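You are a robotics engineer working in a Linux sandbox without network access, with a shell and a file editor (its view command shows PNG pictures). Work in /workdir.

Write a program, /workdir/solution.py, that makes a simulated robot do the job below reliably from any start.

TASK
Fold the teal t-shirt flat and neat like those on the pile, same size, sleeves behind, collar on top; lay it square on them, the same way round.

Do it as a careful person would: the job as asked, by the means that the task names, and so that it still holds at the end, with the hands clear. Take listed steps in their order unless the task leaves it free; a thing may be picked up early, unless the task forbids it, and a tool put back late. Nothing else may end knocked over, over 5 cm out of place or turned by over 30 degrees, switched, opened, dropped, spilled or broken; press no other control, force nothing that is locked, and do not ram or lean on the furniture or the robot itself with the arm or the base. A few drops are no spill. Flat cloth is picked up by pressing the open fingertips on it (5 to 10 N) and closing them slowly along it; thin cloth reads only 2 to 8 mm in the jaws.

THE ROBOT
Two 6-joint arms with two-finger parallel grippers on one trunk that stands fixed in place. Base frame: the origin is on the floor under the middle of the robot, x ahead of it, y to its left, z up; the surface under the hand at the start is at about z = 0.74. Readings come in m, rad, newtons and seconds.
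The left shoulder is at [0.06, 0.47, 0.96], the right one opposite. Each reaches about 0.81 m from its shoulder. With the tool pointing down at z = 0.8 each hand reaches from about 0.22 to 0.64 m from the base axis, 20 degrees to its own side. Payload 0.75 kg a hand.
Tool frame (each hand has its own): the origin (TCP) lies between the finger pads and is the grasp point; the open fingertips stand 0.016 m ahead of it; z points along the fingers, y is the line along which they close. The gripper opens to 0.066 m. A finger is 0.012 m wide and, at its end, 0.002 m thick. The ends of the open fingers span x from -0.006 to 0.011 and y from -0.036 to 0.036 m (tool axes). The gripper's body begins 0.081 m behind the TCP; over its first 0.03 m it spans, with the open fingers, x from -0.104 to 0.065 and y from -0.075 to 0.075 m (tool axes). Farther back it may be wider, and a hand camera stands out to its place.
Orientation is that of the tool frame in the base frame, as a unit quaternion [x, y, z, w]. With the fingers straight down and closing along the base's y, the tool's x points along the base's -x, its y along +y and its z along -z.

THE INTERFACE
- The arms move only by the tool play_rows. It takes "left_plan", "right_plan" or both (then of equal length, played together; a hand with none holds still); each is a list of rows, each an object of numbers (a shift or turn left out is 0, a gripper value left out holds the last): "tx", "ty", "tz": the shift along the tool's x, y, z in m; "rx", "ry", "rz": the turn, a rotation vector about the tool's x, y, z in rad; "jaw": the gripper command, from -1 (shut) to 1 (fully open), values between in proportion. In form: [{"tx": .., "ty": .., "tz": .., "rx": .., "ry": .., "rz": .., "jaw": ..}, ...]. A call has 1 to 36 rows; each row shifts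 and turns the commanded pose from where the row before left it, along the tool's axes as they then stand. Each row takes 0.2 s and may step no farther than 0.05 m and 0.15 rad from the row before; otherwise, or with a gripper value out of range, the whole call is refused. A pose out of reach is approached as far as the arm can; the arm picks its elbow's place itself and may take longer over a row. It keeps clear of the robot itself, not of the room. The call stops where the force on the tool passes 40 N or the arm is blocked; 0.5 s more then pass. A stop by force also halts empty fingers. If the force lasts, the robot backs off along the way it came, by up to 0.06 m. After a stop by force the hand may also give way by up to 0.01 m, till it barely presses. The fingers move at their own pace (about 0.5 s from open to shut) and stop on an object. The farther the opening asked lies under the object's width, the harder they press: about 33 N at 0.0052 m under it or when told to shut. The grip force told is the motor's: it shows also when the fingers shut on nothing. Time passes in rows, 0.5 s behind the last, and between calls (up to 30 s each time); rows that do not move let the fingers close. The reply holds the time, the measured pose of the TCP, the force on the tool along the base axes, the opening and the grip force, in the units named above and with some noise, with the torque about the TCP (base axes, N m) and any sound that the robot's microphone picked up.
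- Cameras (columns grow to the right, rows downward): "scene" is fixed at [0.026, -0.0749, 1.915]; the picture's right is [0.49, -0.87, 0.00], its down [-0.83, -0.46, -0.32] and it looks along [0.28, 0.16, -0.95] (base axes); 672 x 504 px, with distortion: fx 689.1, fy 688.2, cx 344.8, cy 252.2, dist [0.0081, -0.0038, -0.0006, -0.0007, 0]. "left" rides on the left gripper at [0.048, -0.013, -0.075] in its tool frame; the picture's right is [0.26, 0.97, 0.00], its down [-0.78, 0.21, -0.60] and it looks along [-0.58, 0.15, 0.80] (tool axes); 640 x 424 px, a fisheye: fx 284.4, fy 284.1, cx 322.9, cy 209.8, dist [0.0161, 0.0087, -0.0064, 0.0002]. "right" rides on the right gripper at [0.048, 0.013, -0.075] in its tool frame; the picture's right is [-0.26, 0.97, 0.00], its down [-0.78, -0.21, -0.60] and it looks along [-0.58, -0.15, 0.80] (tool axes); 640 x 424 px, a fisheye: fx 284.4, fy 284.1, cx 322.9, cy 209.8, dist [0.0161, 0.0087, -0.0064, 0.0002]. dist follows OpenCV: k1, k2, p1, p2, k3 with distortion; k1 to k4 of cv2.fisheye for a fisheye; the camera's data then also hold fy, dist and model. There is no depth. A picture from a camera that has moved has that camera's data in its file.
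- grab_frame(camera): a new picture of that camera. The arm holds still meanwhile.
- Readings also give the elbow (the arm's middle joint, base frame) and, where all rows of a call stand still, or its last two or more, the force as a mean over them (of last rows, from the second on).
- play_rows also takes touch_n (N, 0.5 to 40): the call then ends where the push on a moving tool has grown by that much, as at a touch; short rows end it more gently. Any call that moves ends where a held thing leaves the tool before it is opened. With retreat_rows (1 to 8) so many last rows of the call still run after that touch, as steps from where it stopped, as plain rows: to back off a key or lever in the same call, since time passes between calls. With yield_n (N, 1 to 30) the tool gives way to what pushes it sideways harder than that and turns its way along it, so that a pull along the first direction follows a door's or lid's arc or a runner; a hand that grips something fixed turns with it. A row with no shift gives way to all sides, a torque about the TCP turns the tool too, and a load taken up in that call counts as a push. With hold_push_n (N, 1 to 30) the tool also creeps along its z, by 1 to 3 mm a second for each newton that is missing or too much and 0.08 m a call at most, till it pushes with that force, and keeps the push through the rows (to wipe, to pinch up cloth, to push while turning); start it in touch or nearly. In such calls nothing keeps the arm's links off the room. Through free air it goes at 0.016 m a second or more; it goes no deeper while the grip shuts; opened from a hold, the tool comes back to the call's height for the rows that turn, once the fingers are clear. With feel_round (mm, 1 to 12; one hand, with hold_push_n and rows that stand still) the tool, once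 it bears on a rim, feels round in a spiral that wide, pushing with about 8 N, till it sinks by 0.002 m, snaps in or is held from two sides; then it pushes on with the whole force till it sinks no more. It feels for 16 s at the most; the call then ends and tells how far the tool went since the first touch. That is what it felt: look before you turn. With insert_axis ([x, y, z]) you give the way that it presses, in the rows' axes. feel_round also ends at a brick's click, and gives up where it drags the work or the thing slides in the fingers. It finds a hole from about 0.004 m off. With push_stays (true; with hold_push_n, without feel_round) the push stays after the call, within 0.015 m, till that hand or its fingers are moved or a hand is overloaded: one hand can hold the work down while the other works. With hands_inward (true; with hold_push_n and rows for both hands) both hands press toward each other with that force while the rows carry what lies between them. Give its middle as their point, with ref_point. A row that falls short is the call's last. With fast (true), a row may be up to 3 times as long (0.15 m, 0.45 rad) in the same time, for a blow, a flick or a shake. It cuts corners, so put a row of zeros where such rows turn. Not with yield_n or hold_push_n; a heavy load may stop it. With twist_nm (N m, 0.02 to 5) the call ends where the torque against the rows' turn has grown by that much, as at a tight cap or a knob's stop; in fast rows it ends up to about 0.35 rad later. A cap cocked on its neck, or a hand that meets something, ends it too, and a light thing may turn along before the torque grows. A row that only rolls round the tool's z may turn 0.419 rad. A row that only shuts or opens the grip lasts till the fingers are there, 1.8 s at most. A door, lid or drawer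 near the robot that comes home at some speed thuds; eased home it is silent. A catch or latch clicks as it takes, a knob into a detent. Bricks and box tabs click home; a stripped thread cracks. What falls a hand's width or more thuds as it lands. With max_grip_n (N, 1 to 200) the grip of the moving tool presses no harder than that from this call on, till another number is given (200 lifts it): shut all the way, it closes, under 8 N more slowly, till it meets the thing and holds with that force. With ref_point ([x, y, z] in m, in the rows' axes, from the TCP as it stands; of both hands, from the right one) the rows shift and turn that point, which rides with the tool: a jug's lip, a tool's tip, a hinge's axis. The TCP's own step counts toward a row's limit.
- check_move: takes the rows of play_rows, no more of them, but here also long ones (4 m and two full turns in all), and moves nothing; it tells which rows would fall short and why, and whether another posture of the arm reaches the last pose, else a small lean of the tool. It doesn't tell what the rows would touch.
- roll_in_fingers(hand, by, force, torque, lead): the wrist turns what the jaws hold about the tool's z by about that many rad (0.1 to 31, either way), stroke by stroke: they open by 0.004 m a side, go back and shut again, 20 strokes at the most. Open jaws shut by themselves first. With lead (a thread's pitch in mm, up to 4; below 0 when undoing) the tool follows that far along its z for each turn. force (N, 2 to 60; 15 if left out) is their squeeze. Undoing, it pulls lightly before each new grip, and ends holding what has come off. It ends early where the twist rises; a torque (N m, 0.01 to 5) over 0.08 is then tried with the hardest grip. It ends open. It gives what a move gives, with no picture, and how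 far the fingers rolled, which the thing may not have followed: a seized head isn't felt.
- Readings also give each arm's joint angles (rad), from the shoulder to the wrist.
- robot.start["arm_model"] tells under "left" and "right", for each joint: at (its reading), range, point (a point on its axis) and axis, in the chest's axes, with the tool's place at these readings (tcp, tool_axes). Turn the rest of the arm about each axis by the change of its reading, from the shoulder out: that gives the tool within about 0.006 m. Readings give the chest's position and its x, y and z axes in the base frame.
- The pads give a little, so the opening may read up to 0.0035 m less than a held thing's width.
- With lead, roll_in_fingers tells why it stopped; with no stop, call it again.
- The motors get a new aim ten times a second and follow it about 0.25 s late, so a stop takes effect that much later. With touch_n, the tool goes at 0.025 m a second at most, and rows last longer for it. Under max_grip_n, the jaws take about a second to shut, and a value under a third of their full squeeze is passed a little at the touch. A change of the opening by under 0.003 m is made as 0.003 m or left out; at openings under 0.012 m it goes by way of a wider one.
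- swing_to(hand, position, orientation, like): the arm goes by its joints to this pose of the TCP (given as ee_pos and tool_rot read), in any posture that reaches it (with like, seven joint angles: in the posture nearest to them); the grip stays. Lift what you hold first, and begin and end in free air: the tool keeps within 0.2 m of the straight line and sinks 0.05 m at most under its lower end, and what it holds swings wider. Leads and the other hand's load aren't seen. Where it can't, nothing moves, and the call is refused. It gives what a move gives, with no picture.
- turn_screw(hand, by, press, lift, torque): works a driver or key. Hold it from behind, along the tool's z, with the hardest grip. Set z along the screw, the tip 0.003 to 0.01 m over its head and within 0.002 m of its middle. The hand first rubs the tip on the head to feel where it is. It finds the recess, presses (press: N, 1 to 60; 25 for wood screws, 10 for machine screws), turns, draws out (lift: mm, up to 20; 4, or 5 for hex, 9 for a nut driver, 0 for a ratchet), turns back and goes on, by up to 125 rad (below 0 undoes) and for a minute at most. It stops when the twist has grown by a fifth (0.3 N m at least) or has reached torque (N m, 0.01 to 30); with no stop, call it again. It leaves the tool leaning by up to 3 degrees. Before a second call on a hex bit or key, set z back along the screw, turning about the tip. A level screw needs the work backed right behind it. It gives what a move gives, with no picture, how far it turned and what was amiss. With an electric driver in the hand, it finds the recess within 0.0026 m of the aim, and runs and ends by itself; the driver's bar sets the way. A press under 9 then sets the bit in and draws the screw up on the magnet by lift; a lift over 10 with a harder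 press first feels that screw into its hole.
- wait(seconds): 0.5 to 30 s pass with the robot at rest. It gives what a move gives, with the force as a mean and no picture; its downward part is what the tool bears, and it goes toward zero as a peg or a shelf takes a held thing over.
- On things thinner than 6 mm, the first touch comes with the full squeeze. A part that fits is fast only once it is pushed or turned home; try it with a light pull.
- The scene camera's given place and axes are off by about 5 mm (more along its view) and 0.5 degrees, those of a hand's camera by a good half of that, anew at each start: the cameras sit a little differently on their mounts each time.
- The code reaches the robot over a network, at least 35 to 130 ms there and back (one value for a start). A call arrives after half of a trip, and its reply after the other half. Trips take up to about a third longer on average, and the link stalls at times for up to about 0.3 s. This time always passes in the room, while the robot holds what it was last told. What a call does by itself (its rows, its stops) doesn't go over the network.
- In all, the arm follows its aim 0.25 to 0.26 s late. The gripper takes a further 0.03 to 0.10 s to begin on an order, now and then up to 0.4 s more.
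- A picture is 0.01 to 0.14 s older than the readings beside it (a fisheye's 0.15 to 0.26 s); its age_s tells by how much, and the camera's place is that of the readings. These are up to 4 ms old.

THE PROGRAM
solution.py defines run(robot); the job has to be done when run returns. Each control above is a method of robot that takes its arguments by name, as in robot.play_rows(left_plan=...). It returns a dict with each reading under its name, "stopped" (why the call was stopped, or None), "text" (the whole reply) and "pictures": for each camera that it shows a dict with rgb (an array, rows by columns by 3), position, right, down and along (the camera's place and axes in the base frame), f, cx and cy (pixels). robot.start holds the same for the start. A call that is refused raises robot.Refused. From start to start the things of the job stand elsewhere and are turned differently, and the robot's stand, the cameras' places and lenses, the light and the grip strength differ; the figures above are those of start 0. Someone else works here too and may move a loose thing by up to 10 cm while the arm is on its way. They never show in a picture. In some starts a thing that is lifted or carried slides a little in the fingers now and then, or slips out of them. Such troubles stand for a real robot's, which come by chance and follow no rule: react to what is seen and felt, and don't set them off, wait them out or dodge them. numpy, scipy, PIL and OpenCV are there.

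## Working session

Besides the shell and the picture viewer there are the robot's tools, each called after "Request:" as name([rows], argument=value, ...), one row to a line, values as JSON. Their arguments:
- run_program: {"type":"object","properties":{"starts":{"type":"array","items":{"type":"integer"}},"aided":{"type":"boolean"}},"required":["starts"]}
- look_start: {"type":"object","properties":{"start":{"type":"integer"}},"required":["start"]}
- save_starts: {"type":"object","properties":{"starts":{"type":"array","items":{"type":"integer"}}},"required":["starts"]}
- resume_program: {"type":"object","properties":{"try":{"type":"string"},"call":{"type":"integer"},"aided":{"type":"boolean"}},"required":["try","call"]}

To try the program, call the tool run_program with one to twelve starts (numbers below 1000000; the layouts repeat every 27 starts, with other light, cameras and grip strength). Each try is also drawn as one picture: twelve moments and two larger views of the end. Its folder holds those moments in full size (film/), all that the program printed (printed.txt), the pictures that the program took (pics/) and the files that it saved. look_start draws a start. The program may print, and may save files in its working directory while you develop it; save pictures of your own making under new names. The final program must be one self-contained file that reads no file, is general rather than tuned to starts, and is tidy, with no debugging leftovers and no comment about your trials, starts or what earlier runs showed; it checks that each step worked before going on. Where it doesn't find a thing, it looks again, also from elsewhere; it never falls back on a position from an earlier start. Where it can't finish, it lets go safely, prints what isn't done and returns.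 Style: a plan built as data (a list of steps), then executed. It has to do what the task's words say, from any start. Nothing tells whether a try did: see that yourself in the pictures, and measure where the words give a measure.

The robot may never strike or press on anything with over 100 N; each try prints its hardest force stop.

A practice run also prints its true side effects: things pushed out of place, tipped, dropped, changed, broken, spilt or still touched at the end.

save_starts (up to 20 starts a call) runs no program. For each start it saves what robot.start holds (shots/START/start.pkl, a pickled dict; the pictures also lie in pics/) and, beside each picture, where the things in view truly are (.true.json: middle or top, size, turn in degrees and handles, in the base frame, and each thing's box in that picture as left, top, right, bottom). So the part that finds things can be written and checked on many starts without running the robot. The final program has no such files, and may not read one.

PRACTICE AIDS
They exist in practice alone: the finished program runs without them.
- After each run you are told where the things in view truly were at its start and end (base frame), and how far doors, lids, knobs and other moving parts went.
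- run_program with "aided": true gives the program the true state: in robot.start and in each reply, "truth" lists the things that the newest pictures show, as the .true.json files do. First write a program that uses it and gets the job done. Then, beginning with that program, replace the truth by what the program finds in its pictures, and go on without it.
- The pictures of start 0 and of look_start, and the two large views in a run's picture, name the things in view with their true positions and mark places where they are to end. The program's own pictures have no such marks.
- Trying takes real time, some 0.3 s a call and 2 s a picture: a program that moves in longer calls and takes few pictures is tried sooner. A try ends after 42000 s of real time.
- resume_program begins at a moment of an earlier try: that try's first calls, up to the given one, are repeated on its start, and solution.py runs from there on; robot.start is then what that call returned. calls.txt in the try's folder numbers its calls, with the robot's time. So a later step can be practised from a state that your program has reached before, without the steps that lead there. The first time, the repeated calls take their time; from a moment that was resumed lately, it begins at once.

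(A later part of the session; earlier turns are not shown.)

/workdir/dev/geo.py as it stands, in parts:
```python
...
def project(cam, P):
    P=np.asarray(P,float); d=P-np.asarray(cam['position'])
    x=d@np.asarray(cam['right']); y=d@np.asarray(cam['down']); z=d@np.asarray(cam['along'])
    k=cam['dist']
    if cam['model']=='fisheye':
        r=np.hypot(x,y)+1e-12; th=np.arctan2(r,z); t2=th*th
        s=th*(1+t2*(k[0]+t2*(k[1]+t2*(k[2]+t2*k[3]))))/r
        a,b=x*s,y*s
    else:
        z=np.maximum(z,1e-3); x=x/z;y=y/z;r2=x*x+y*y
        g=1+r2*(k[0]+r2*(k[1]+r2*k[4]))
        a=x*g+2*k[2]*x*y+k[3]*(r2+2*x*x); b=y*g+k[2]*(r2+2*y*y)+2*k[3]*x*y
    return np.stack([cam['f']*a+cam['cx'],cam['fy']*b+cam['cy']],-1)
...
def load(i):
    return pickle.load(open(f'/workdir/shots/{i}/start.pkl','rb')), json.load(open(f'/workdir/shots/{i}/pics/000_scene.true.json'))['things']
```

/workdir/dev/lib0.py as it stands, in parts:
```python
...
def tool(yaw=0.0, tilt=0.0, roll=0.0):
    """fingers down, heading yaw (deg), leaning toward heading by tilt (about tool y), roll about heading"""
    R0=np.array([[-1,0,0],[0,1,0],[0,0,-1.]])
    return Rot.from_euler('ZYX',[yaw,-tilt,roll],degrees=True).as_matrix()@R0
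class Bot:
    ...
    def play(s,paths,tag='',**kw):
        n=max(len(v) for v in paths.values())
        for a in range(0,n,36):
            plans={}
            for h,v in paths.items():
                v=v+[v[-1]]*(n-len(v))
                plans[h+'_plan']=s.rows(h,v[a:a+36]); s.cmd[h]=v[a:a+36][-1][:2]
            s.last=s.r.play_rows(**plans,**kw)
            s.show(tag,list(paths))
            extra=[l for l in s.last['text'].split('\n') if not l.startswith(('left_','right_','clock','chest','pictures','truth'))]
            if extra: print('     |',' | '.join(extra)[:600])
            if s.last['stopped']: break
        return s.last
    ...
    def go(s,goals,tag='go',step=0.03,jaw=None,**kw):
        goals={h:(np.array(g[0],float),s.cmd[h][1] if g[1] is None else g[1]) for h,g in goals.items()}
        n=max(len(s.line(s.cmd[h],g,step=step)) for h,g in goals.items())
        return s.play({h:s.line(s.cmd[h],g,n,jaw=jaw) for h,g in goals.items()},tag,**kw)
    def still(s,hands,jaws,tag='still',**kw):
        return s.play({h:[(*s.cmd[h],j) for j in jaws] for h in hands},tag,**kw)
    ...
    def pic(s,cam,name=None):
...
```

View /workdir/pics/m.png

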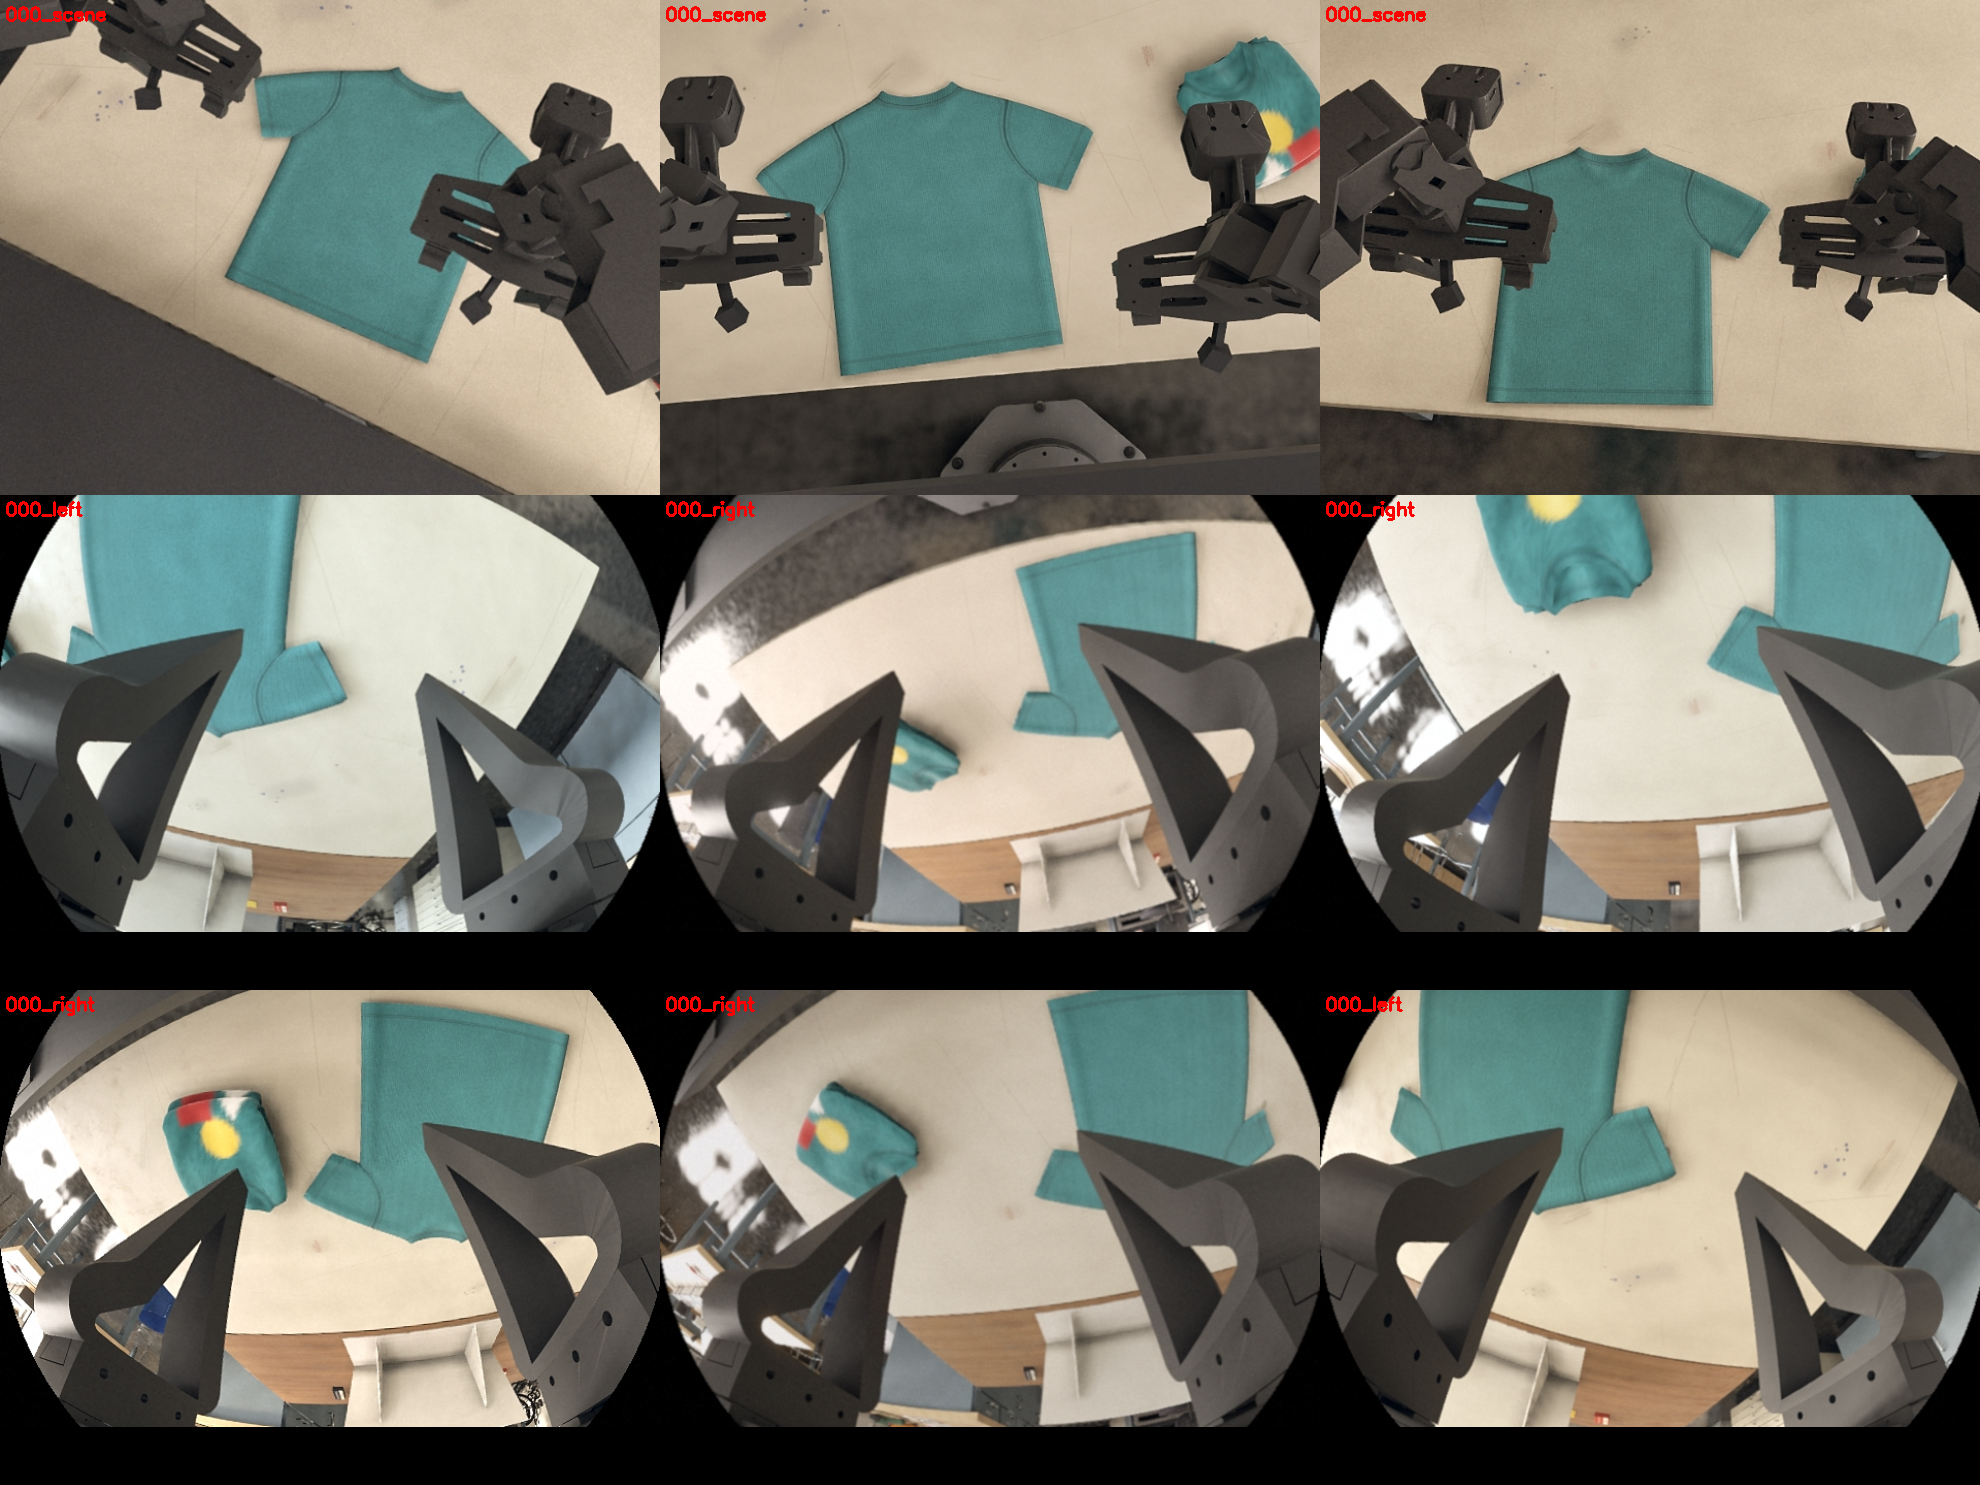

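```bash
cd /workdir/dev; cat >> geo.py <<'EOF'
from scipy.spatial.transform import Rotation as Rot
from scipy.optimize import least_squares
np.set_printoptions(precision=4, suppress=True, linewidth=200)
def rays(cam,px):
    px=np.asarray(px,float); a=(px[...,0]-cam['cx'])/cam['f']; b=(px[...,1]-cam['cy'])/cam['fy']; k=cam['dist']
    if cam['model']=='fisheye':
        rd=np.hypot(a,b)+1e-12; th=rd.copy()
        for _ in range(6):
            t2=th*th; th=rd/(1+t2*(k[0]+t2*(k[1]+t2*(k[2]+t2*k[3]))))
        d=np.stack([a/rd*np.sin(th),b/rd*np.sin(th),np.cos(th)],-1)
    else:
        x,y=a.copy(),b.copy()
        for _ in range(6):
            r2=x*x+y*y; g=1+r2*(k[0]+r2*(k[1]+r2*k[4]))
            x,y=(a-2*k[2]*x*y-k[3]*(r2+2*x*x))/g,(b-k[2]*(r2+2*y*y)-2*k[3]*x*y)/g
        d=np.stack([x,y,np.ones_like(x)],-1); d/=np.linalg.norm(d,axis=-1,keepdims=True)
    return d@np.array([cam['right'],cam['down'],cam['along']])
HALF=[(0,0.135),(0.207,0.1355),(0.192,0.174),(0.263,0.217),(0.323,0.113),(0.348,0.057),(0.357,0.046),(0.347,0.027),(0.3435,0.0)]
OUT=np.array(HALF+[(u,-v) for u,v in HALF[-2::-1]])
def sdist(poly,P):
    A=poly;B=np.roll(poly,-1,0);D=B-A
    t=np.clip(((P[:,None]-A)*D).sum(-1)/(D*D).sum(-1),0,1)
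    E=P[:,None]-(A+t[...,None]*D); d=np.linalg.norm(E,axis=-1); i=d.argmin(1); n=np.arange(len(P))
    e=E[n,i]; s=np.sign(D[i,0]*e[:,1]-D[i,1]*e[:,0])
    return d[n,i]*s
def teal(rgb):
    f=cv2.GaussianBlur(rgb.astype(np.float32),(0,0),0.8); r,g,b=f[...,0],f[...,1],f[...,2]
    return (np.minimum(g,b)-r)/(np.maximum(g,b)+20)
def edges(cam):
    t=teal(cam['rgb']); m=(t>0.12).astype(np.uint8); m=cv2.morphologyEx(m,cv2.MORPH_OPEN,np.ones((3,3)))
    f=cam['rgb'].astype(np.float32).mean(-1)
    lev=np.median(f[m>0])
    dark=((f<0.9*lev)&(cv2.dilate(m,np.ones((3,3)))==0)).astype(np.uint8)
    bright=((f>1.15*lev)&(m==0)).astype(np.uint8)
    ok=(cv2.dilate(bright,np.ones((7,7)))>0)&(cv2.dilate(cv2.erode(dark,np.ones((3,3))),np.ones((9,9)))==0)
    ok[:3]=ok[-3:]=False; ok[:,:3]=ok[:,-3:]=False
    cs,_=cv2.findContours(m,cv2.RETR_EXTERNAL,cv2.CHAIN_APPROX_NONE)
    P=np.vstack([c[:,0] for c in cs if len(c)>40]); return P[ok[P[:,1],P[:,0]]].astype(float)
def shirtpose(t):
    o=np.array(t['own_corners']); h=(o[0]+o[1])/2; d=np.array(t['neck'])-h
    return h[:2],np.arctan2(d[1],d[0])
EOF
cat > calib.py <<'EOF'
from geo import *
import os
for i in [0,1,2,3,4,5,6,7,8,9,10,12,13,14,15,16,17,20,21,48,75,102,129,156,183]:
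    s,t=load(i); h,yaw=shirtpose(t[0]); M=np.array([[np.cos(yaw),-np.sin(yaw)],[np.sin(yaw),np.cos(yaw)]])
    line=f'{i:3d} '
    for name in ('scene','left','right'):
        cam=s['pictures'][name]; px=edges(cam)[::2]; D=rays(cam,px); C=np.array(cam['position'])
        tcp=np.array(s[name+'_ee_pos']) if name!='scene' else C
        def back(x,D):
            R=Rot.from_rotvec(x[:3]).as_matrix(); c=tcp+R@(C-tcp)+x[3:]; d=D@R.T
            k=(0.7425-c[2])/np.minimum(d[:,2],-0.05); return ((c+k[:,None]*d)[:,:2]-h)@M,k
        x=np.zeros(6)
        for gate in (0.05,0.02,0.008):
            P,k=back(x,D); sel=np.abs(sdist(OUT,P))<gate; Ds=D[sel]
            def res(x):
                P,k=back(x,Ds); return np.r_[sdist(OUT,P)/k*cam['f']/2, x[3:]/0.01]
            r=least_squares(res,x,loss='soft_l1',x_scale=[.01]*3+[.003]*3); x=r.x
        line+=f'| {name[0]} n={sel.sum():3d} rms={np.sqrt(np.mean(r.fun**2))*2:.1f} rot={np.degrees(x[:3]).round(1)} d={(x[3:]*1000).round(0)}'.ljust(66)
    print(line)
EOF
python3 calib.py
```

```text
  0 | s n=202 rms=0.7 rot=[-0.4  0.3 -0.5] d=[-3. 11. 21.]            | l n=222 rms=0.9 rot=[-1.3  1.5 -1. ] d=[1. 5. 8.]               | r n=257 rms=1.0 rot=[-0.7 -2.3  1.9] d=[ 1. -2. -0.]            
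  1 | s n=270 rms=0.8 rot=[ 1.4 -0.4 -0.1] d=[ -6. -34.   8.]         | l n=236 rms=0.8 rot=[-5.8  1.2 -6.2] d=[-6.  2.  4.]            | r n=173 rms=1.1 rot=[ 1.7  0.5 -6.4] d=[ -7. -10.   0.]         
  2 | s n=383 rms=0.7 rot=[1.1 0.3 0.4] d=[ -0. -20.  18.]            | l n=303 rms=0.5 rot=[-0.3  1.7 -0.7] d=[-6. 15.  4.]            | r n=136 rms=0.4 rot=[-5.7 -5.6  1.8] d=[2. 1. 4.]               
  3 | s n=295 rms=0.8 rot=[ 1.6 -0.4 -0.3] d=[-16. -26.  12.]         | l n=274 rms=1.0 rot=[-1.6  1.1 -3.3] d=[-5.  5.  7.]            | r n=286 rms=0.5 rot=[ 4.3 -1.2  1.1] d=[-12.  -6.  -1.]         
  4 | s n=323 rms=1.1 rot=[ 0.6 -0.7 -0.2] d=[-3. -4. 10.]            | l n=254 rms=0.8 rot=[-0.1  1.9  2.5] d=[2. 3. 9.]               | r n=293 rms=0.5 rot=[-1.1 -1.8  2.5] d=[ -2. -10.  -2.]         
  5 | s n=324 rms=0.7 rot=[-1.5  1.1 -0.1] d=[ 9. 18.  5.]            | l n=244 rms=0.7 rot=[-3.4  3.   3.5] d=[-1.  1. 12.]            | r n=269 rms=0.5 rot=[-4.7 -7.   4.3] d=[-4. -7. -3.]            
  6 | s n=470 rms=0.9 rot=[ 0.  -0.   0.1] d=[-3. -2.  4.]            | l n=216 rms=0.7 rot=[-1.3  0.6 -1. ] d=[ 4. -2.  3.]            | r n=240 rms=0.6 rot=[-3.5 -2.9 -1.7] d=[ 4. -0.  3.]            
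  7 | s n=249 rms=0.7 rot=[ 0.7 -0.2  0.2] d=[-9. -5. 12.]            | l n=257 rms=0.7 rot=[-3.6  0.2  1.6] d=[-3. 11.  7.]            | r n=204 rms=1.2 rot=[ 1.4 -2.  -1. ] d=[-3.  2.  3.]            
  8 | s n=355 rms=0.8 rot=[-1.1 -0.3  0.2] d=[7. 7. 5.]               | l n=247 rms=0.9 rot=[-1.  -2.2 -3.7] d=[ 4. -6.  3.]            | r n=238 rms=0.8 rot=[-1.   1.5  0.5] d=[ 7. -8.  2.]            
  9 | s n=351 rms=0.8 rot=[ 2.   0.9 -0.8] d=[ 14. -36.  -5.]         | l n=241 rms=0.9 rot=[-1.3 -1.1 -2.5] d=[ 0.  3. -2.]            | r n=270 rms=0.5 rot=[ 3.8 -4.4 -0.6] d=[-10.   1.  -2.]         
 10 | s n=409 rms=0.9 rot=[ 0.  -0.1 -0.3] d=[ 4.  1. 22.]            | l n=262 rms=0.8 rot=[2.  2.9 1. ] d=[8. 9. 6.]                  | r n=195 rms=0.8 rot=[-1.3 -1.1  3. ] d=[  1. -11.  -5.]         
 12 | s n=422 rms=0.7 rot=[-0.4  0.2 -0.5] d=[-10.  14.   8.]         | l n=192 rms=1.0 rot=[-1.6  2.1  2. ] d=[-0.  1.  1.]            | r n=267 rms=0.9 rot=[-1.7 -2.8 -3.2] d=[-3.  2.  2.]            
 13 | s n=332 rms=1.0 rot=[ 1.7 -3.   0.8] d=[-45. -31. -14.]         | l n=187 rms=1.0 rot=[-0.8 -4.1 -1.1] d=[-13.  -7.   4.]         | r n=194 rms=0.9 rot=[ 3.5  2.4 -0.5] d=[ 1.  1. -0.]            
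 14 | s n=362 rms=0.6 rot=[1.1 0.6 0.4] d=[ 2. -9.  6.]               | l n=310 rms=0.6 rot=[-3.8 -1.1 -0.1] d=[-7.  6.  0.]            | r n=267 rms=0.4 rot=[ 1.4 -1.8 -0.9] d=[ -1. -14.  -3.]         
 15 | s n=366 rms=0.7 rot=[ 1.   0.1 -0.2] d=[  1. -12.   2.]         | l n=284 rms=0.6 rot=[ 3.9 -1.7  0.2] d=[ 4.  8. 10.]            | r n=313 rms=0.5 rot=[ 0.5  0.2 -2. ] d=[ -8. -10.  -1.]         
 16 | s n=305 rms=0.8 rot=[ 1.   0.2 -0.1] d=[  5. -13.  20.]         | l n=158 rms=0.8 rot=[-0.4  0.2  1.5] d=[ 2.  3. 13.]            | r n=266 rms=1.1 rot=[ 1.   1.3 -1.6] d=[ 3. -4. -5.]            
 17 | s n=387 rms=0.9 rot=[ 1.3 -0.   0.2] d=[  0. -19.  19.]         | l n=229 rms=0.8 rot=[ 0.1 -0.7  2. ] d=[2. 6. 1.]               | r n=218 rms=0.6 rot=[-0.2  2.6  2.8] d=[14. -3. -3.]            
 20 | s n=423 rms=0.7 rot=[ 1.1  0.7 -0.3] d=[  5. -25.   6.]         | l n=247 rms=0.8 rot=[-3.2  1.2 -0.5] d=[-3.  5. -3.]            | r n=246 rms=0.5 rot=[-0.6  0.9  2.6] d=[5. 2. 8.]               
 21 | s n=411 rms=0.7 rot=[ 1.4  0.  -0.1] d=[ -6. -17.  10.]         | l n=249 rms=0.6 rot=[ 0.8 -2.7 -3.1] d=[ 2. 13.  0.]            | r n=215 rms=0.7 rot=[5.6 0.7 3.9] d=[ 5.  3. -1.]               
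 48 | s n=402 rms=0.7 rot=[-1.1  0.   0.1] d=[-4. 12.  5.]            | l n=248 rms=0.8 rot=[ 1.7 -1.6 -3.5] d=[-2.  7.  5.]            | r n=352 rms=0.5 rot=[5.6 0.  4.5] d=[-9. -2. -1.]               
 75 | s n=334 rms=0.8 rot=[0.2 1.3 0.6] d=[25.  1. 11.]               | l n=316 rms=0.6 rot=[ 1.3 -2.6 -3. ] d=[2. 6. 1.]               | r n=195 rms=1.0 rot=[5.6 0.1 3.8] d=[ 1. -0.  0.]               
102 | s n=394 rms=0.6 rot=[ 0.6 -0.  -0.1] d=[ -4. -10.   2.]         | l n=291 rms=0.6 rot=[ 1.2 -2.4 -3.3] d=[ 3.  8. -3.]            | r n=269 rms=0.9 rot=[4.9 0.5 3.4] d=[0. 1. 0.]                  
129 | s n=233 rms=0.8 rot=[2.7 1.  0.3] d=[  8. -30.  28.]            | l n=248 rms=0.9 rot=[ 1.  -2.7 -2.9] d=[ 0. 12. -2.]            | r n=343 rms=0.5 rot=[ 6.2 -0.1  3.9] d=[-14.  -3.  -1.]         
156 | s n=313 rms=0.7 rot=[0.7 0.5 0.3] d=[ -3. -12.  17.]            | l n=276 rms=0.6 rot=[ 0.6 -2.9 -3.4] d=[ 2.  8. -1.]            | r n=337 rms=0.5 rot=[ 6.3 -0.8  3.7] d=[-15.  -4.   0.]         
183 | s n=453 rms=0.8 rot=[ 0.7  0.1 -0.1] d=[ -1. -19.   1.]         | l n=263 rms=0.9 rot=[ 1.1 -2.5 -3.5] d=[ 7.  9. -7.]            | r n=239 rms=0.8 rot=[4.7 0.1 4.1] d=[-2.  0.  3.]               
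```

```bash
cd /workdir/dev; python3 - <<'EOF'
s=open('lib0.py').read()
s=s.replace("'chest','pictures','truth'))]","'chest','pictures','truth','left joints','right joints'))]")
open('lib0.py','w').write(s)
EOF
cat > e3.py <<'EOF'
def run(robot):
    b=Bot(robot)
    pickle.dump(robot.start,open('start.pkl','wb'))
    park={'left':([0.33,0.42,0.95],tool()),'right':([0.33,-0.42,0.97],tool())}
    b.go(park,'away'); b.pic('scene','a')
    for h,g in (('left',1),('right',-1)):
        for p,y,t,r in [((0.33,0.25,0.97),0,0,0),((0.30,0.1,1.0),0,0,0),((0.30,0.0,1.02),0,0,0),((0.33,0.1,0.88),0,0,0),((0.45,0.2,0.9),0,0,0),
                    ((0.5,0.1,0.86),0,25,0),((0.42,0.2,0.95),-45,0,0),((0.42,0.2,0.95),-90,0,0),((0.48,0.05,0.86),-45,40,0),((0.30,-0.05,0.86),-90,25,0),((0.32,0.03,0.9),-90,0,0),
                    ((0.5,0.2,0.95),-135,0,0),((0.5,0.12,0.95),-170,0,0),((0.36,0.08,0.95),45,0,0),((0.33,0.2,0.9),0,-20,0)]:
            b.go({h:((p[0],g*p[1],p[2]),tool(g*y,t,g*r))},'look',step=0.045)
            b.still([h],[None])
            b.pic(h,'c')
        b.go({h:park[h]},'away',step=0.045)
EOF
cat lib0.py e3.py > ../solution.py
```

```text
(no output)
```

Request:
run_program(starts=[21,5,1,17], aided=true)

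```text
start 21: the program ran to its end; ended at 80 s after 94 calls; force stops 0; side effects: none; picture: runs/007_start21/film.png
truly, at the start (base frame, m): teal t-shirt middle [0.453, 0.015, 0.742], its own corners (two of the hem, then the upper outer ends) [[0.277, -0.128, 0.742], [0.264, 0.141, 0.745], [0.53, 0.228, 0.743], [0.55, -0.19, 0.743]], the middle of its top edge [0.613, 0.023, 0.742], 100% lying open; folded teal t-shirt middle [0.457, -0.418, 0.77], turned -117.0 degrees; folded teal t-shirt middle [0.45, -0.426, 0.75], turned -119.0 degrees
truly, at the end (base frame, m): teal t-shirt middle [0.453, 0.015, 0.742], its own corners (two of the hem, then the upper outer ends) [[0.277, -0.128, 0.742], [0.264, 0.141, 0.745], [0.53, 0.228, 0.743], [0.55, -0.19, 0.743]], the middle of its top edge [0.613, 0.023, 0.742], 100% lying open; folded teal t-shirt middle [0.457, -0.418, 0.77], turned -117.0 degrees; folded teal t-shirt middle [0.45, -0.426, 0.75], turned -119.0 degrees
9, 'own_corners': [[0.277, -0.128, 0.742], [0.264, 0.141, 0.745], [0.53, 0.228, 0.743], [0.55, -0.19, 0.743]], 'lies_open': 1.0, 'neck': [0.613, 0.023, 0.742]}
look           t=73.0 real=74 r p=[ 0.5076 -0.288   0.9204] dp=[   7.6 -168.   -29.6] dr=[  1.8   4.4 -26.7] F=[-7.8, -2.5, -0.9] w=0.066 g=0.1 stop=None
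     | stops so far: 1
still          t=73.7 real=74 r p=[ 0.5079 -0.2879  0.92  ] dp=[   7.9 -167.9  -30. ] dr=[  1.8   4.4 -26.5] F=[-3.8, -2.0, -1.3] w=0.066 g=0.1 stop=None
     | stops so far: 1
   truth c {'centre': [0.453, 0.015, 0.742], 'top_z': 0.749, 'own_corners': [[0.277, -0.128, 0.742], [0.264, 0.141, 0.745], [0.53, 0.228, 0.743], [0.55, -0.19, 0.743]], 'lies_open': 1.0, 'neck': [0.613, 0.023, 0.742]}
look           t=76.3 real=77 r p=[ 0.4651 -0.2463  0.9181] dp=[ 105.1 -166.3  -31.9] dr=[  -3.     4.8 -116.4] F=[6.1, 2.8, -0.5] w=0.066 g=0.0 stop=None
     | right hand out of reach, approached as far as the arm can: row 10 (row 10: joint 6 at its end (1 is at the shoulder); short by 0.005 m and 0.105 rad) | stops so far: 1
still          t=77.1 real=77 r p=[ 0.4651 -0.2464  0.9181] dp=[ 105.1 -166.4  -31.9] dr=[  -3.     4.8 -116.4] F=[4.9, 2.5, -1.3] w=0.066 g=0.0 stop=None
     | stops so far: 1
   truth c {'centre': [0.453, 0.015, 0.742], 'top_z': 0.749, 'own_corners': [[0.277, -0.128, 0.742], [0.264, 0.141, 0.745], [0.53, 0.228, 0.743], [0.55, -0.19, 0.743]], 'lies_open': 1.0, 'neck': [0.613, 0.023, 0.742]}
look           t=77.9 real=79 r p=[ 0.4639 -0.2441  0.9174] dp=[133.9 -44.1  17.4] dr=[ -33.2   -1.  -157.4] F=[8.1, 4.9, -0.2] w=0.066 g=0.1 stop=None
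     | right hand out of reach, approached as far as the arm can: row 1 (row 1: joint 6 at its end (1 is at the shoulder); short by 0.014 m and 0.105 rad) | stops so far: 1
still          t=78.7 real=79 r p=[ 0.4638 -0.2441  0.9174] dp=[133.8 -44.1  17.4] dr=[ -33.2   -1.  -157.4] F=[7.3, 3.8, -0.6] w=0.066 g=0.1 stop=None
     | stops so far: 1
   truth c {'centre': [0.453, 0.015, 0.742], 'top_z': 0.749, 'own_corners': [[0.277, -0.128, 0.742], [0.264, 0.141, 0.745], [0.53, 0.228, 0.743], [0.55, -0.19, 0.743]], 'lies_open': 1.0, 'neck': [0.613, 0.023, 0.742]}
away           t=80.5 real=81 r p=[ 0.4227 -0.0941  0.9842] dp=[ 92.7 325.9  14.2] dr=[ -21.2    0.8 -156.1] F=[-0.3, 0.5, 1.3] w=0.066 g=0.1 stop=None
     | right hand out of reach, approached as far as the arm can: row 5 (row 5: joint 5 at its end (1 is at the shoulder); short by 0.03 m and 0.052 rad) | stops so far: 1

start 5: the program ran to its end; ended at 88 s after 94 calls; force stops 0; side effects: none; picture: runs/007_start5/film.png
truly, at the start (base frame, m): teal t-shirt middle [0.454, 0.048, 0.742], its own corners (two of the hem, then the upper outer ends) [[0.243, -0.034, 0.742], [0.314, 0.225, 0.745], [0.594, 0.227, 0.743], [0.484, -0.177, 0.743]], the middle of its top edge [0.61, 0.006, 0.742], 100% lying open; folded teal t-shirt middle [0.369, -0.343, 0.77], turned -68.0 degrees; folded teal t-shirt middle [0.369, -0.346, 0.75], turned -71.0 degrees
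truly, at the end (base frame, m): teal t-shirt middle [0.454, 0.048, 0.742], its own corners (two of the hem, then the upper outer ends) [[0.243, -0.034, 0.742], [0.314, 0.225, 0.745], [0.594, 0.227, 0.743], [0.484, -0.177, 0.743]], the middle of its top edge [0.61, 0.006, 0.742], 100% lying open; folded teal t-shirt middle [0.369, -0.343, 0.77], turned -68.0 degrees; folded teal t-shirt middle [0.369, -0.346, 0.75], turned -71.0 degrees
ners': [[0.243, -0.034, 0.742], [0.314, 0.225, 0.745], [0.594, 0.227, 0.743], [0.484, -0.177, 0.743]], 'lies_open': 1.0, 'neck': [0.61, 0.006, 0.742]}
look           t=80.1 real=77 r p=[ 0.508  -0.2954  0.9226] dp=[   8.  -175.4  -27.4] dr=[  3.3   3.7 -27.8] F=[-5.9, -1.9, -0.7] w=0.066 g=0.0 stop=None
     | stops so far: 1
still          t=81.0 real=77 r p=[ 0.5083 -0.2953  0.9226] dp=[   8.3 -175.3  -27.4] dr=[  3.4   3.4 -27.7] F=[-6.4, -1.1, -1.4] w=0.066 g=0.0 stop=None
     | stops so far: 1
   truth c {'centre': [0.454, 0.048, 0.742], 'top_z': 0.749, 'own_corners': [[0.243, -0.034, 0.742], [0.314, 0.225, 0.745], [0.594, 0.227, 0.743], [0.484, -0.177, 0.743]], 'lies_open': 1.0, 'neck': [0.61, 0.006, 0.742]}
look           t=83.8 real=80 r p=[ 0.4664 -0.2536  0.9174] dp=[ 106.4 -173.6  -32.6] dr=[  -1.3    5.  -114.7] F=[5.0, 2.0, -1.0] w=0.066 g=0.0 stop=None
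     | right hand out of reach, approached as far as the arm can: row 10 (row 10: joint 6 at its end (1 is at the shoulder); short by 0.004 m and 0.105 rad) | stops so far: 1
still          t=84.6 real=80 r p=[ 0.4665 -0.2537  0.9175] dp=[ 106.5 -173.7  -32.5] dr=[  -1.3    5.  -114.8] F=[3.7, 1.5, -1.6] w=0.066 g=0.1 stop=None
     | stops so far: 1
   truth c {'centre': [0.454, 0.048, 0.742], 'top_z': 0.749, 'own_corners': [[0.243, -0.034, 0.742], [0.314, 0.225, 0.745], [0.594, 0.227, 0.743], [0.484, -0.177, 0.743]], 'lies_open': 1.0, 'neck': [0.61, 0.006, 0.742]}
look           t=85.6 real=82 r p=[ 0.4639 -0.251   0.9165] dp=[133.9 -51.   16.5] dr=[ -30.7   -0.2 -156.2] F=[7.9, 3.3, -0.2] w=0.066 g=0.0 stop=None
     | right hand out of reach, approached as far as the arm can: row 1 (row 1: joint 6 at its end (1 is at the shoulder); short by 0.013 m and 0.087 rad) | stops so far: 1
still          t=86.5 real=82 r p=[ 0.4639 -0.251   0.9165] dp=[133.9 -51.   16.5] dr=[ -30.7   -0.2 -156.2] F=[7.5, 3.4, -0.3] w=0.066 g=0.0 stop=None
     | stops so far: 1
   truth c {'centre': [0.454, 0.048, 0.742], 'top_z': 0.749, 'own_corners': [[0.243, -0.034, 0.742], [0.314, 0.225, 0.745], [0.594, 0.227, 0.743], [0.484, -0.177, 0.743]], 'lies_open': 1.0, 'neck': [0.61, 0.006, 0.742]}
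away           t=88.4 real=84 r p=[ 0.426  -0.0979  0.9819] dp=[ 96.  322.1  11.9] dr=[ -22.1    0.8 -157. ] F=[-4.0, -2.9, -0.9] w=0.066 g=0.1 stop=None
     | right hand out of reach, approached as far as the arm can: row 5 (row 5: joint 5 at its end (1 is at the shoulder); short by 0.026 m and 0.035 rad) | stops so far: 1

start 1: the program ran to its end; ended at 80 s after 94 calls; force stops 0; side effects: none; picture: runs/007_start1/film.png
truly, at the start (base frame, m): teal t-shirt middle [0.375, 0.033, 0.742], its own corners (two of the hem, then the upper outer ends) [[0.194, -0.104, 0.742], [0.191, 0.165, 0.745], [0.46, 0.243, 0.743], [0.465, -0.175, 0.743]], the middle of its top edge [0.535, 0.035, 0.742], 100% lying open; folded teal t-shirt middle [0.444, -0.388, 0.77], turned -122.0 degrees; folded teal t-shirt middle [0.436, -0.393, 0.75], turned -124.0 degrees
truly, at the end (base frame, m): teal t-shirt middle [0.375, 0.033, 0.742], its own corners (two of the hem, then the upper outer ends) [[0.194, -0.104, 0.742], [0.191, 0.165, 0.745], [0.46, 0.243, 0.743], [0.465, -0.175, 0.743]], the middle of its top edge [0.535, 0.035, 0.742], 100% lying open; folded teal t-shirt middle [0.444, -0.388, 0.77], turned -122.0 degrees; folded teal t-shirt middle [0.436, -0.393, 0.75], turned -124.0 degrees
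': [[0.194, -0.104, 0.742], [0.191, 0.165, 0.745], [0.46, 0.243, 0.743], [0.465, -0.175, 0.743]], 'lies_open': 1.0, 'neck': [0.535, 0.035, 0.742]}
look           t=72.6 real=72 r p=[ 0.5127 -0.2563  0.9261] dp=[  12.7 -136.3  -23.9] dr=[  0.3   4.6 -20.3] F=[-8.3, -3.5, -1.9] w=0.0659 g=0.0 stop=None
     | stops so far: 1
still          t=73.3 real=73 r p=[ 0.5132 -0.256   0.9263] dp=[  13.2 -136.   -23.7] dr=[  0.3   4.6 -20.3] F=[-7.2, -3.5, -0.9] w=0.0659 g=0.1 stop=None
     | stops so far: 1
   truth c {'centre': [0.375, 0.033, 0.742], 'top_z': 0.749, 'own_corners': [[0.194, -0.104, 0.742], [0.191, 0.165, 0.745], [0.46, 0.243, 0.743], [0.465, -0.175, 0.743]], 'lies_open': 1.0, 'neck': [0.535, 0.035, 0.742]}
look           t=75.8 real=75 r p=[ 0.469  -0.2201  0.9212] dp=[ 109.  -140.1  -28.8] dr=[  -4.5    3.6 -110.2] F=[4.9, 1.7, -1.4] w=0.0659 g=0.0 stop=None
     | right hand out of reach, approached as far as the arm can: row 9 (row 9: joint 6 at its end (1 is at the shoulder); short by 0.002 m and 0.07 rad) | stops so far: 1
still          t=76.5 real=76 r p=[ 0.4688 -0.2201  0.9213] dp=[ 108.8 -140.1  -28.7] dr=[  -4.5    3.6 -110.2] F=[2.9, 2.4, -1.3] w=0.0659 g=0.1 stop=None
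     | stops so far: 1
   truth c {'centre': [0.375, 0.033, 0.742], 'top_z': 0.749, 'own_corners': [[0.194, -0.104, 0.742], [0.191, 0.165, 0.745], [0.46, 0.243, 0.743], [0.465, -0.175, 0.743]], 'lies_open': 1.0, 'neck': [0.535, 0.035, 0.742]}
look           t=77.3 real=77 r p=[ 0.4667 -0.2193  0.9206] dp=[136.7 -19.3  20.6] dr=[ -32.6   -4.5 -151.1] F=[6.6, 3.5, -0.6] w=0.0659 g=0.0 stop=None
     | right hand out of reach, approached as far as the arm can: row 1 (row 1: joint 6 at its end (1 is at the shoulder); short by 0.014 m and 0.105 rad) | stops so far: 1
still          t=78.1 real=78 r p=[ 0.4666 -0.2193  0.9207] dp=[136.6 -19.3  20.7] dr=[ -32.6   -4.5 -151.1] F=[2.0, 1.6, -2.3] w=0.0659 g=0.1 stop=None
     | stops so far: 1
   truth c {'centre': [0.375, 0.033, 0.742], 'top_z': 0.749, 'own_corners': [[0.194, -0.104, 0.742], [0.191, 0.165, 0.745], [0.46, 0.243, 0.743], [0.465, -0.175, 0.743]], 'lies_open': 1.0, 'neck': [0.535, 0.035, 0.742]}
away           t=79.7 real=80 r p=[ 0.425  -0.0948  0.9697] dp=[ 95.  325.2  -0.3] dr=[ -20.8   -2.2 -153.3] F=[-4.5, -4.5, -1.0] w=0.0659 g=0.0 stop=None
     | right hand out of reach, approached as far as the arm can: row 4 (row 4: joint 5 at its end (1 is at the shoulder); short by 0.018 m and 0.035 rad) | stops so far: 1

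start 17: the program ran to its end; ended at 88 s after 94 calls; force stops 0; side effects: none; picture: runs/007_start17/film.png
truly, at the start (base frame, m): teal t-shirt middle [0.403, 0.013, 0.742], its own corners (two of the hem, then the upper outer ends) [[0.243, -0.148, 0.742], [0.202, 0.118, 0.745], [0.457, 0.234, 0.743], [0.522, -0.18, 0.743]], the middle of its top edge [0.561, 0.038, 0.742], 100% lying open; folded teal t-shirt middle [0.451, -0.363, 0.77], turned -101.0 degrees; folded teal t-shirt middle [0.446, -0.378, 0.75], turned -103.0 degrees
truly, at the end (base frame, m): teal t-shirt middle [0.403, 0.013, 0.742], its own corners (two of the hem, then the upper outer ends) [[0.243, -0.148, 0.742], [0.202, 0.118, 0.745], [0.457, 0.234, 0.743], [0.522, -0.18, 0.743]], the middle of its top edge [0.561, 0.038, 0.742], 100% lying open; folded teal t-shirt middle [0.451, -0.363, 0.77], turned -101.0 degrees; folded teal t-shirt middle [0.446, -0.378, 0.75], turned -103.0 degrees
[[0.243, -0.148, 0.742], [0.202, 0.118, 0.745], [0.457, 0.234, 0.743], [0.522, -0.18, 0.743]], 'lies_open': 1.0, 'neck': [0.561, 0.038, 0.742]}
look           t=79.2 real=74 r p=[ 0.5019 -0.2959  0.9181] dp=[   1.9 -175.9  -31.9] dr=[  3.    4.3 -28.9] F=[-7.5, -2.2, -0.7] w=0.0659 g=0.0 stop=None
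     | stops so far: 1
still          t=80.0 real=75 r p=[ 0.5022 -0.2958  0.9181] dp=[   2.2 -175.8  -31.9] dr=[  2.9   4.3 -28.8] F=[-6.6, -2.6, -1.4] w=0.0659 g=0.1 stop=None
     | stops so far: 1
   truth c {'centre': [0.403, 0.013, 0.742], 'top_z': 0.749, 'own_corners': [[0.243, -0.148, 0.742], [0.202, 0.118, 0.745], [0.457, 0.234, 0.743], [0.522, -0.18, 0.743]], 'lies_open': 1.0, 'neck': [0.561, 0.038, 0.742]}
look           t=82.8 real=77 r p=[ 0.4621 -0.2518  0.9155] dp=[ 102.1 -171.8  -34.5] dr=[  -2.1    5.9 -115.1] F=[4.0, 2.5, -1.9] w=0.0659 g=0.0 stop=None
     | right hand out of reach, approached as far as the arm can: row 10 (row 10: joint 6 at its end (1 is at the shoulder); short by 0.006 m and 0.122 rad) | stops so far: 1
still          t=83.6 real=78 r p=[ 0.4621 -0.2518  0.9157] dp=[ 102.1 -171.8  -34.3] dr=[  -2.1    5.9 -115.1] F=[3.3, 1.9, -1.6] w=0.0659 g=0.0 stop=None
     | stops so far: 1
   truth c {'centre': [0.403, 0.013, 0.742], 'top_z': 0.749, 'own_corners': [[0.243, -0.148, 0.742], [0.202, 0.118, 0.745], [0.457, 0.234, 0.743], [0.522, -0.18, 0.743]], 'lies_open': 1.0, 'neck': [0.561, 0.038, 0.742]}
look           t=84.6 real=80 r p=[ 0.4609 -0.2496  0.9152] dp=[130.9 -49.6  15.2] dr=[ -32.3    0.5 -156.3] F=[7.5, 2.4, -0.5] w=0.0659 g=0.1 stop=None
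     | right hand out of reach, approached as far as the arm can: row 1 (row 1: joint 6 at its end (1 is at the shoulder); short by 0.013 m and 0.105 rad) | stops so far: 1
still          t=85.5 real=80 r p=[ 0.4607 -0.2497  0.9152] dp=[130.7 -49.7  15.2] dr=[ -32.3    0.5 -156.3] F=[7.4, 3.6, -0.7] w=0.0659 g=0.0 stop=None
     | stops so far: 1
   truth c {'centre': [0.403, 0.013, 0.742], 'top_z': 0.749, 'own_corners': [[0.243, -0.148, 0.742], [0.202, 0.118, 0.745], [0.457, 0.234, 0.743], [0.522, -0.18, 0.743]], 'lies_open': 1.0, 'neck': [0.561, 0.038, 0.742]}
away           t=87.5 real=82 r p=[ 0.421  -0.0944  0.9829] dp=[ 91.  325.6  12.9] dr=[ -23.3    1.5 -157. ] F=[-4.2, -3.1, -0.7] w=0.0659 g=0.1 stop=None
     | right hand out of reach, approached as far as the arm can: row 5 (row 5: joint 5 at its end (1 is at the shoulder); short by 0.021 m and 0.035 rad) | stops so far: 1
```

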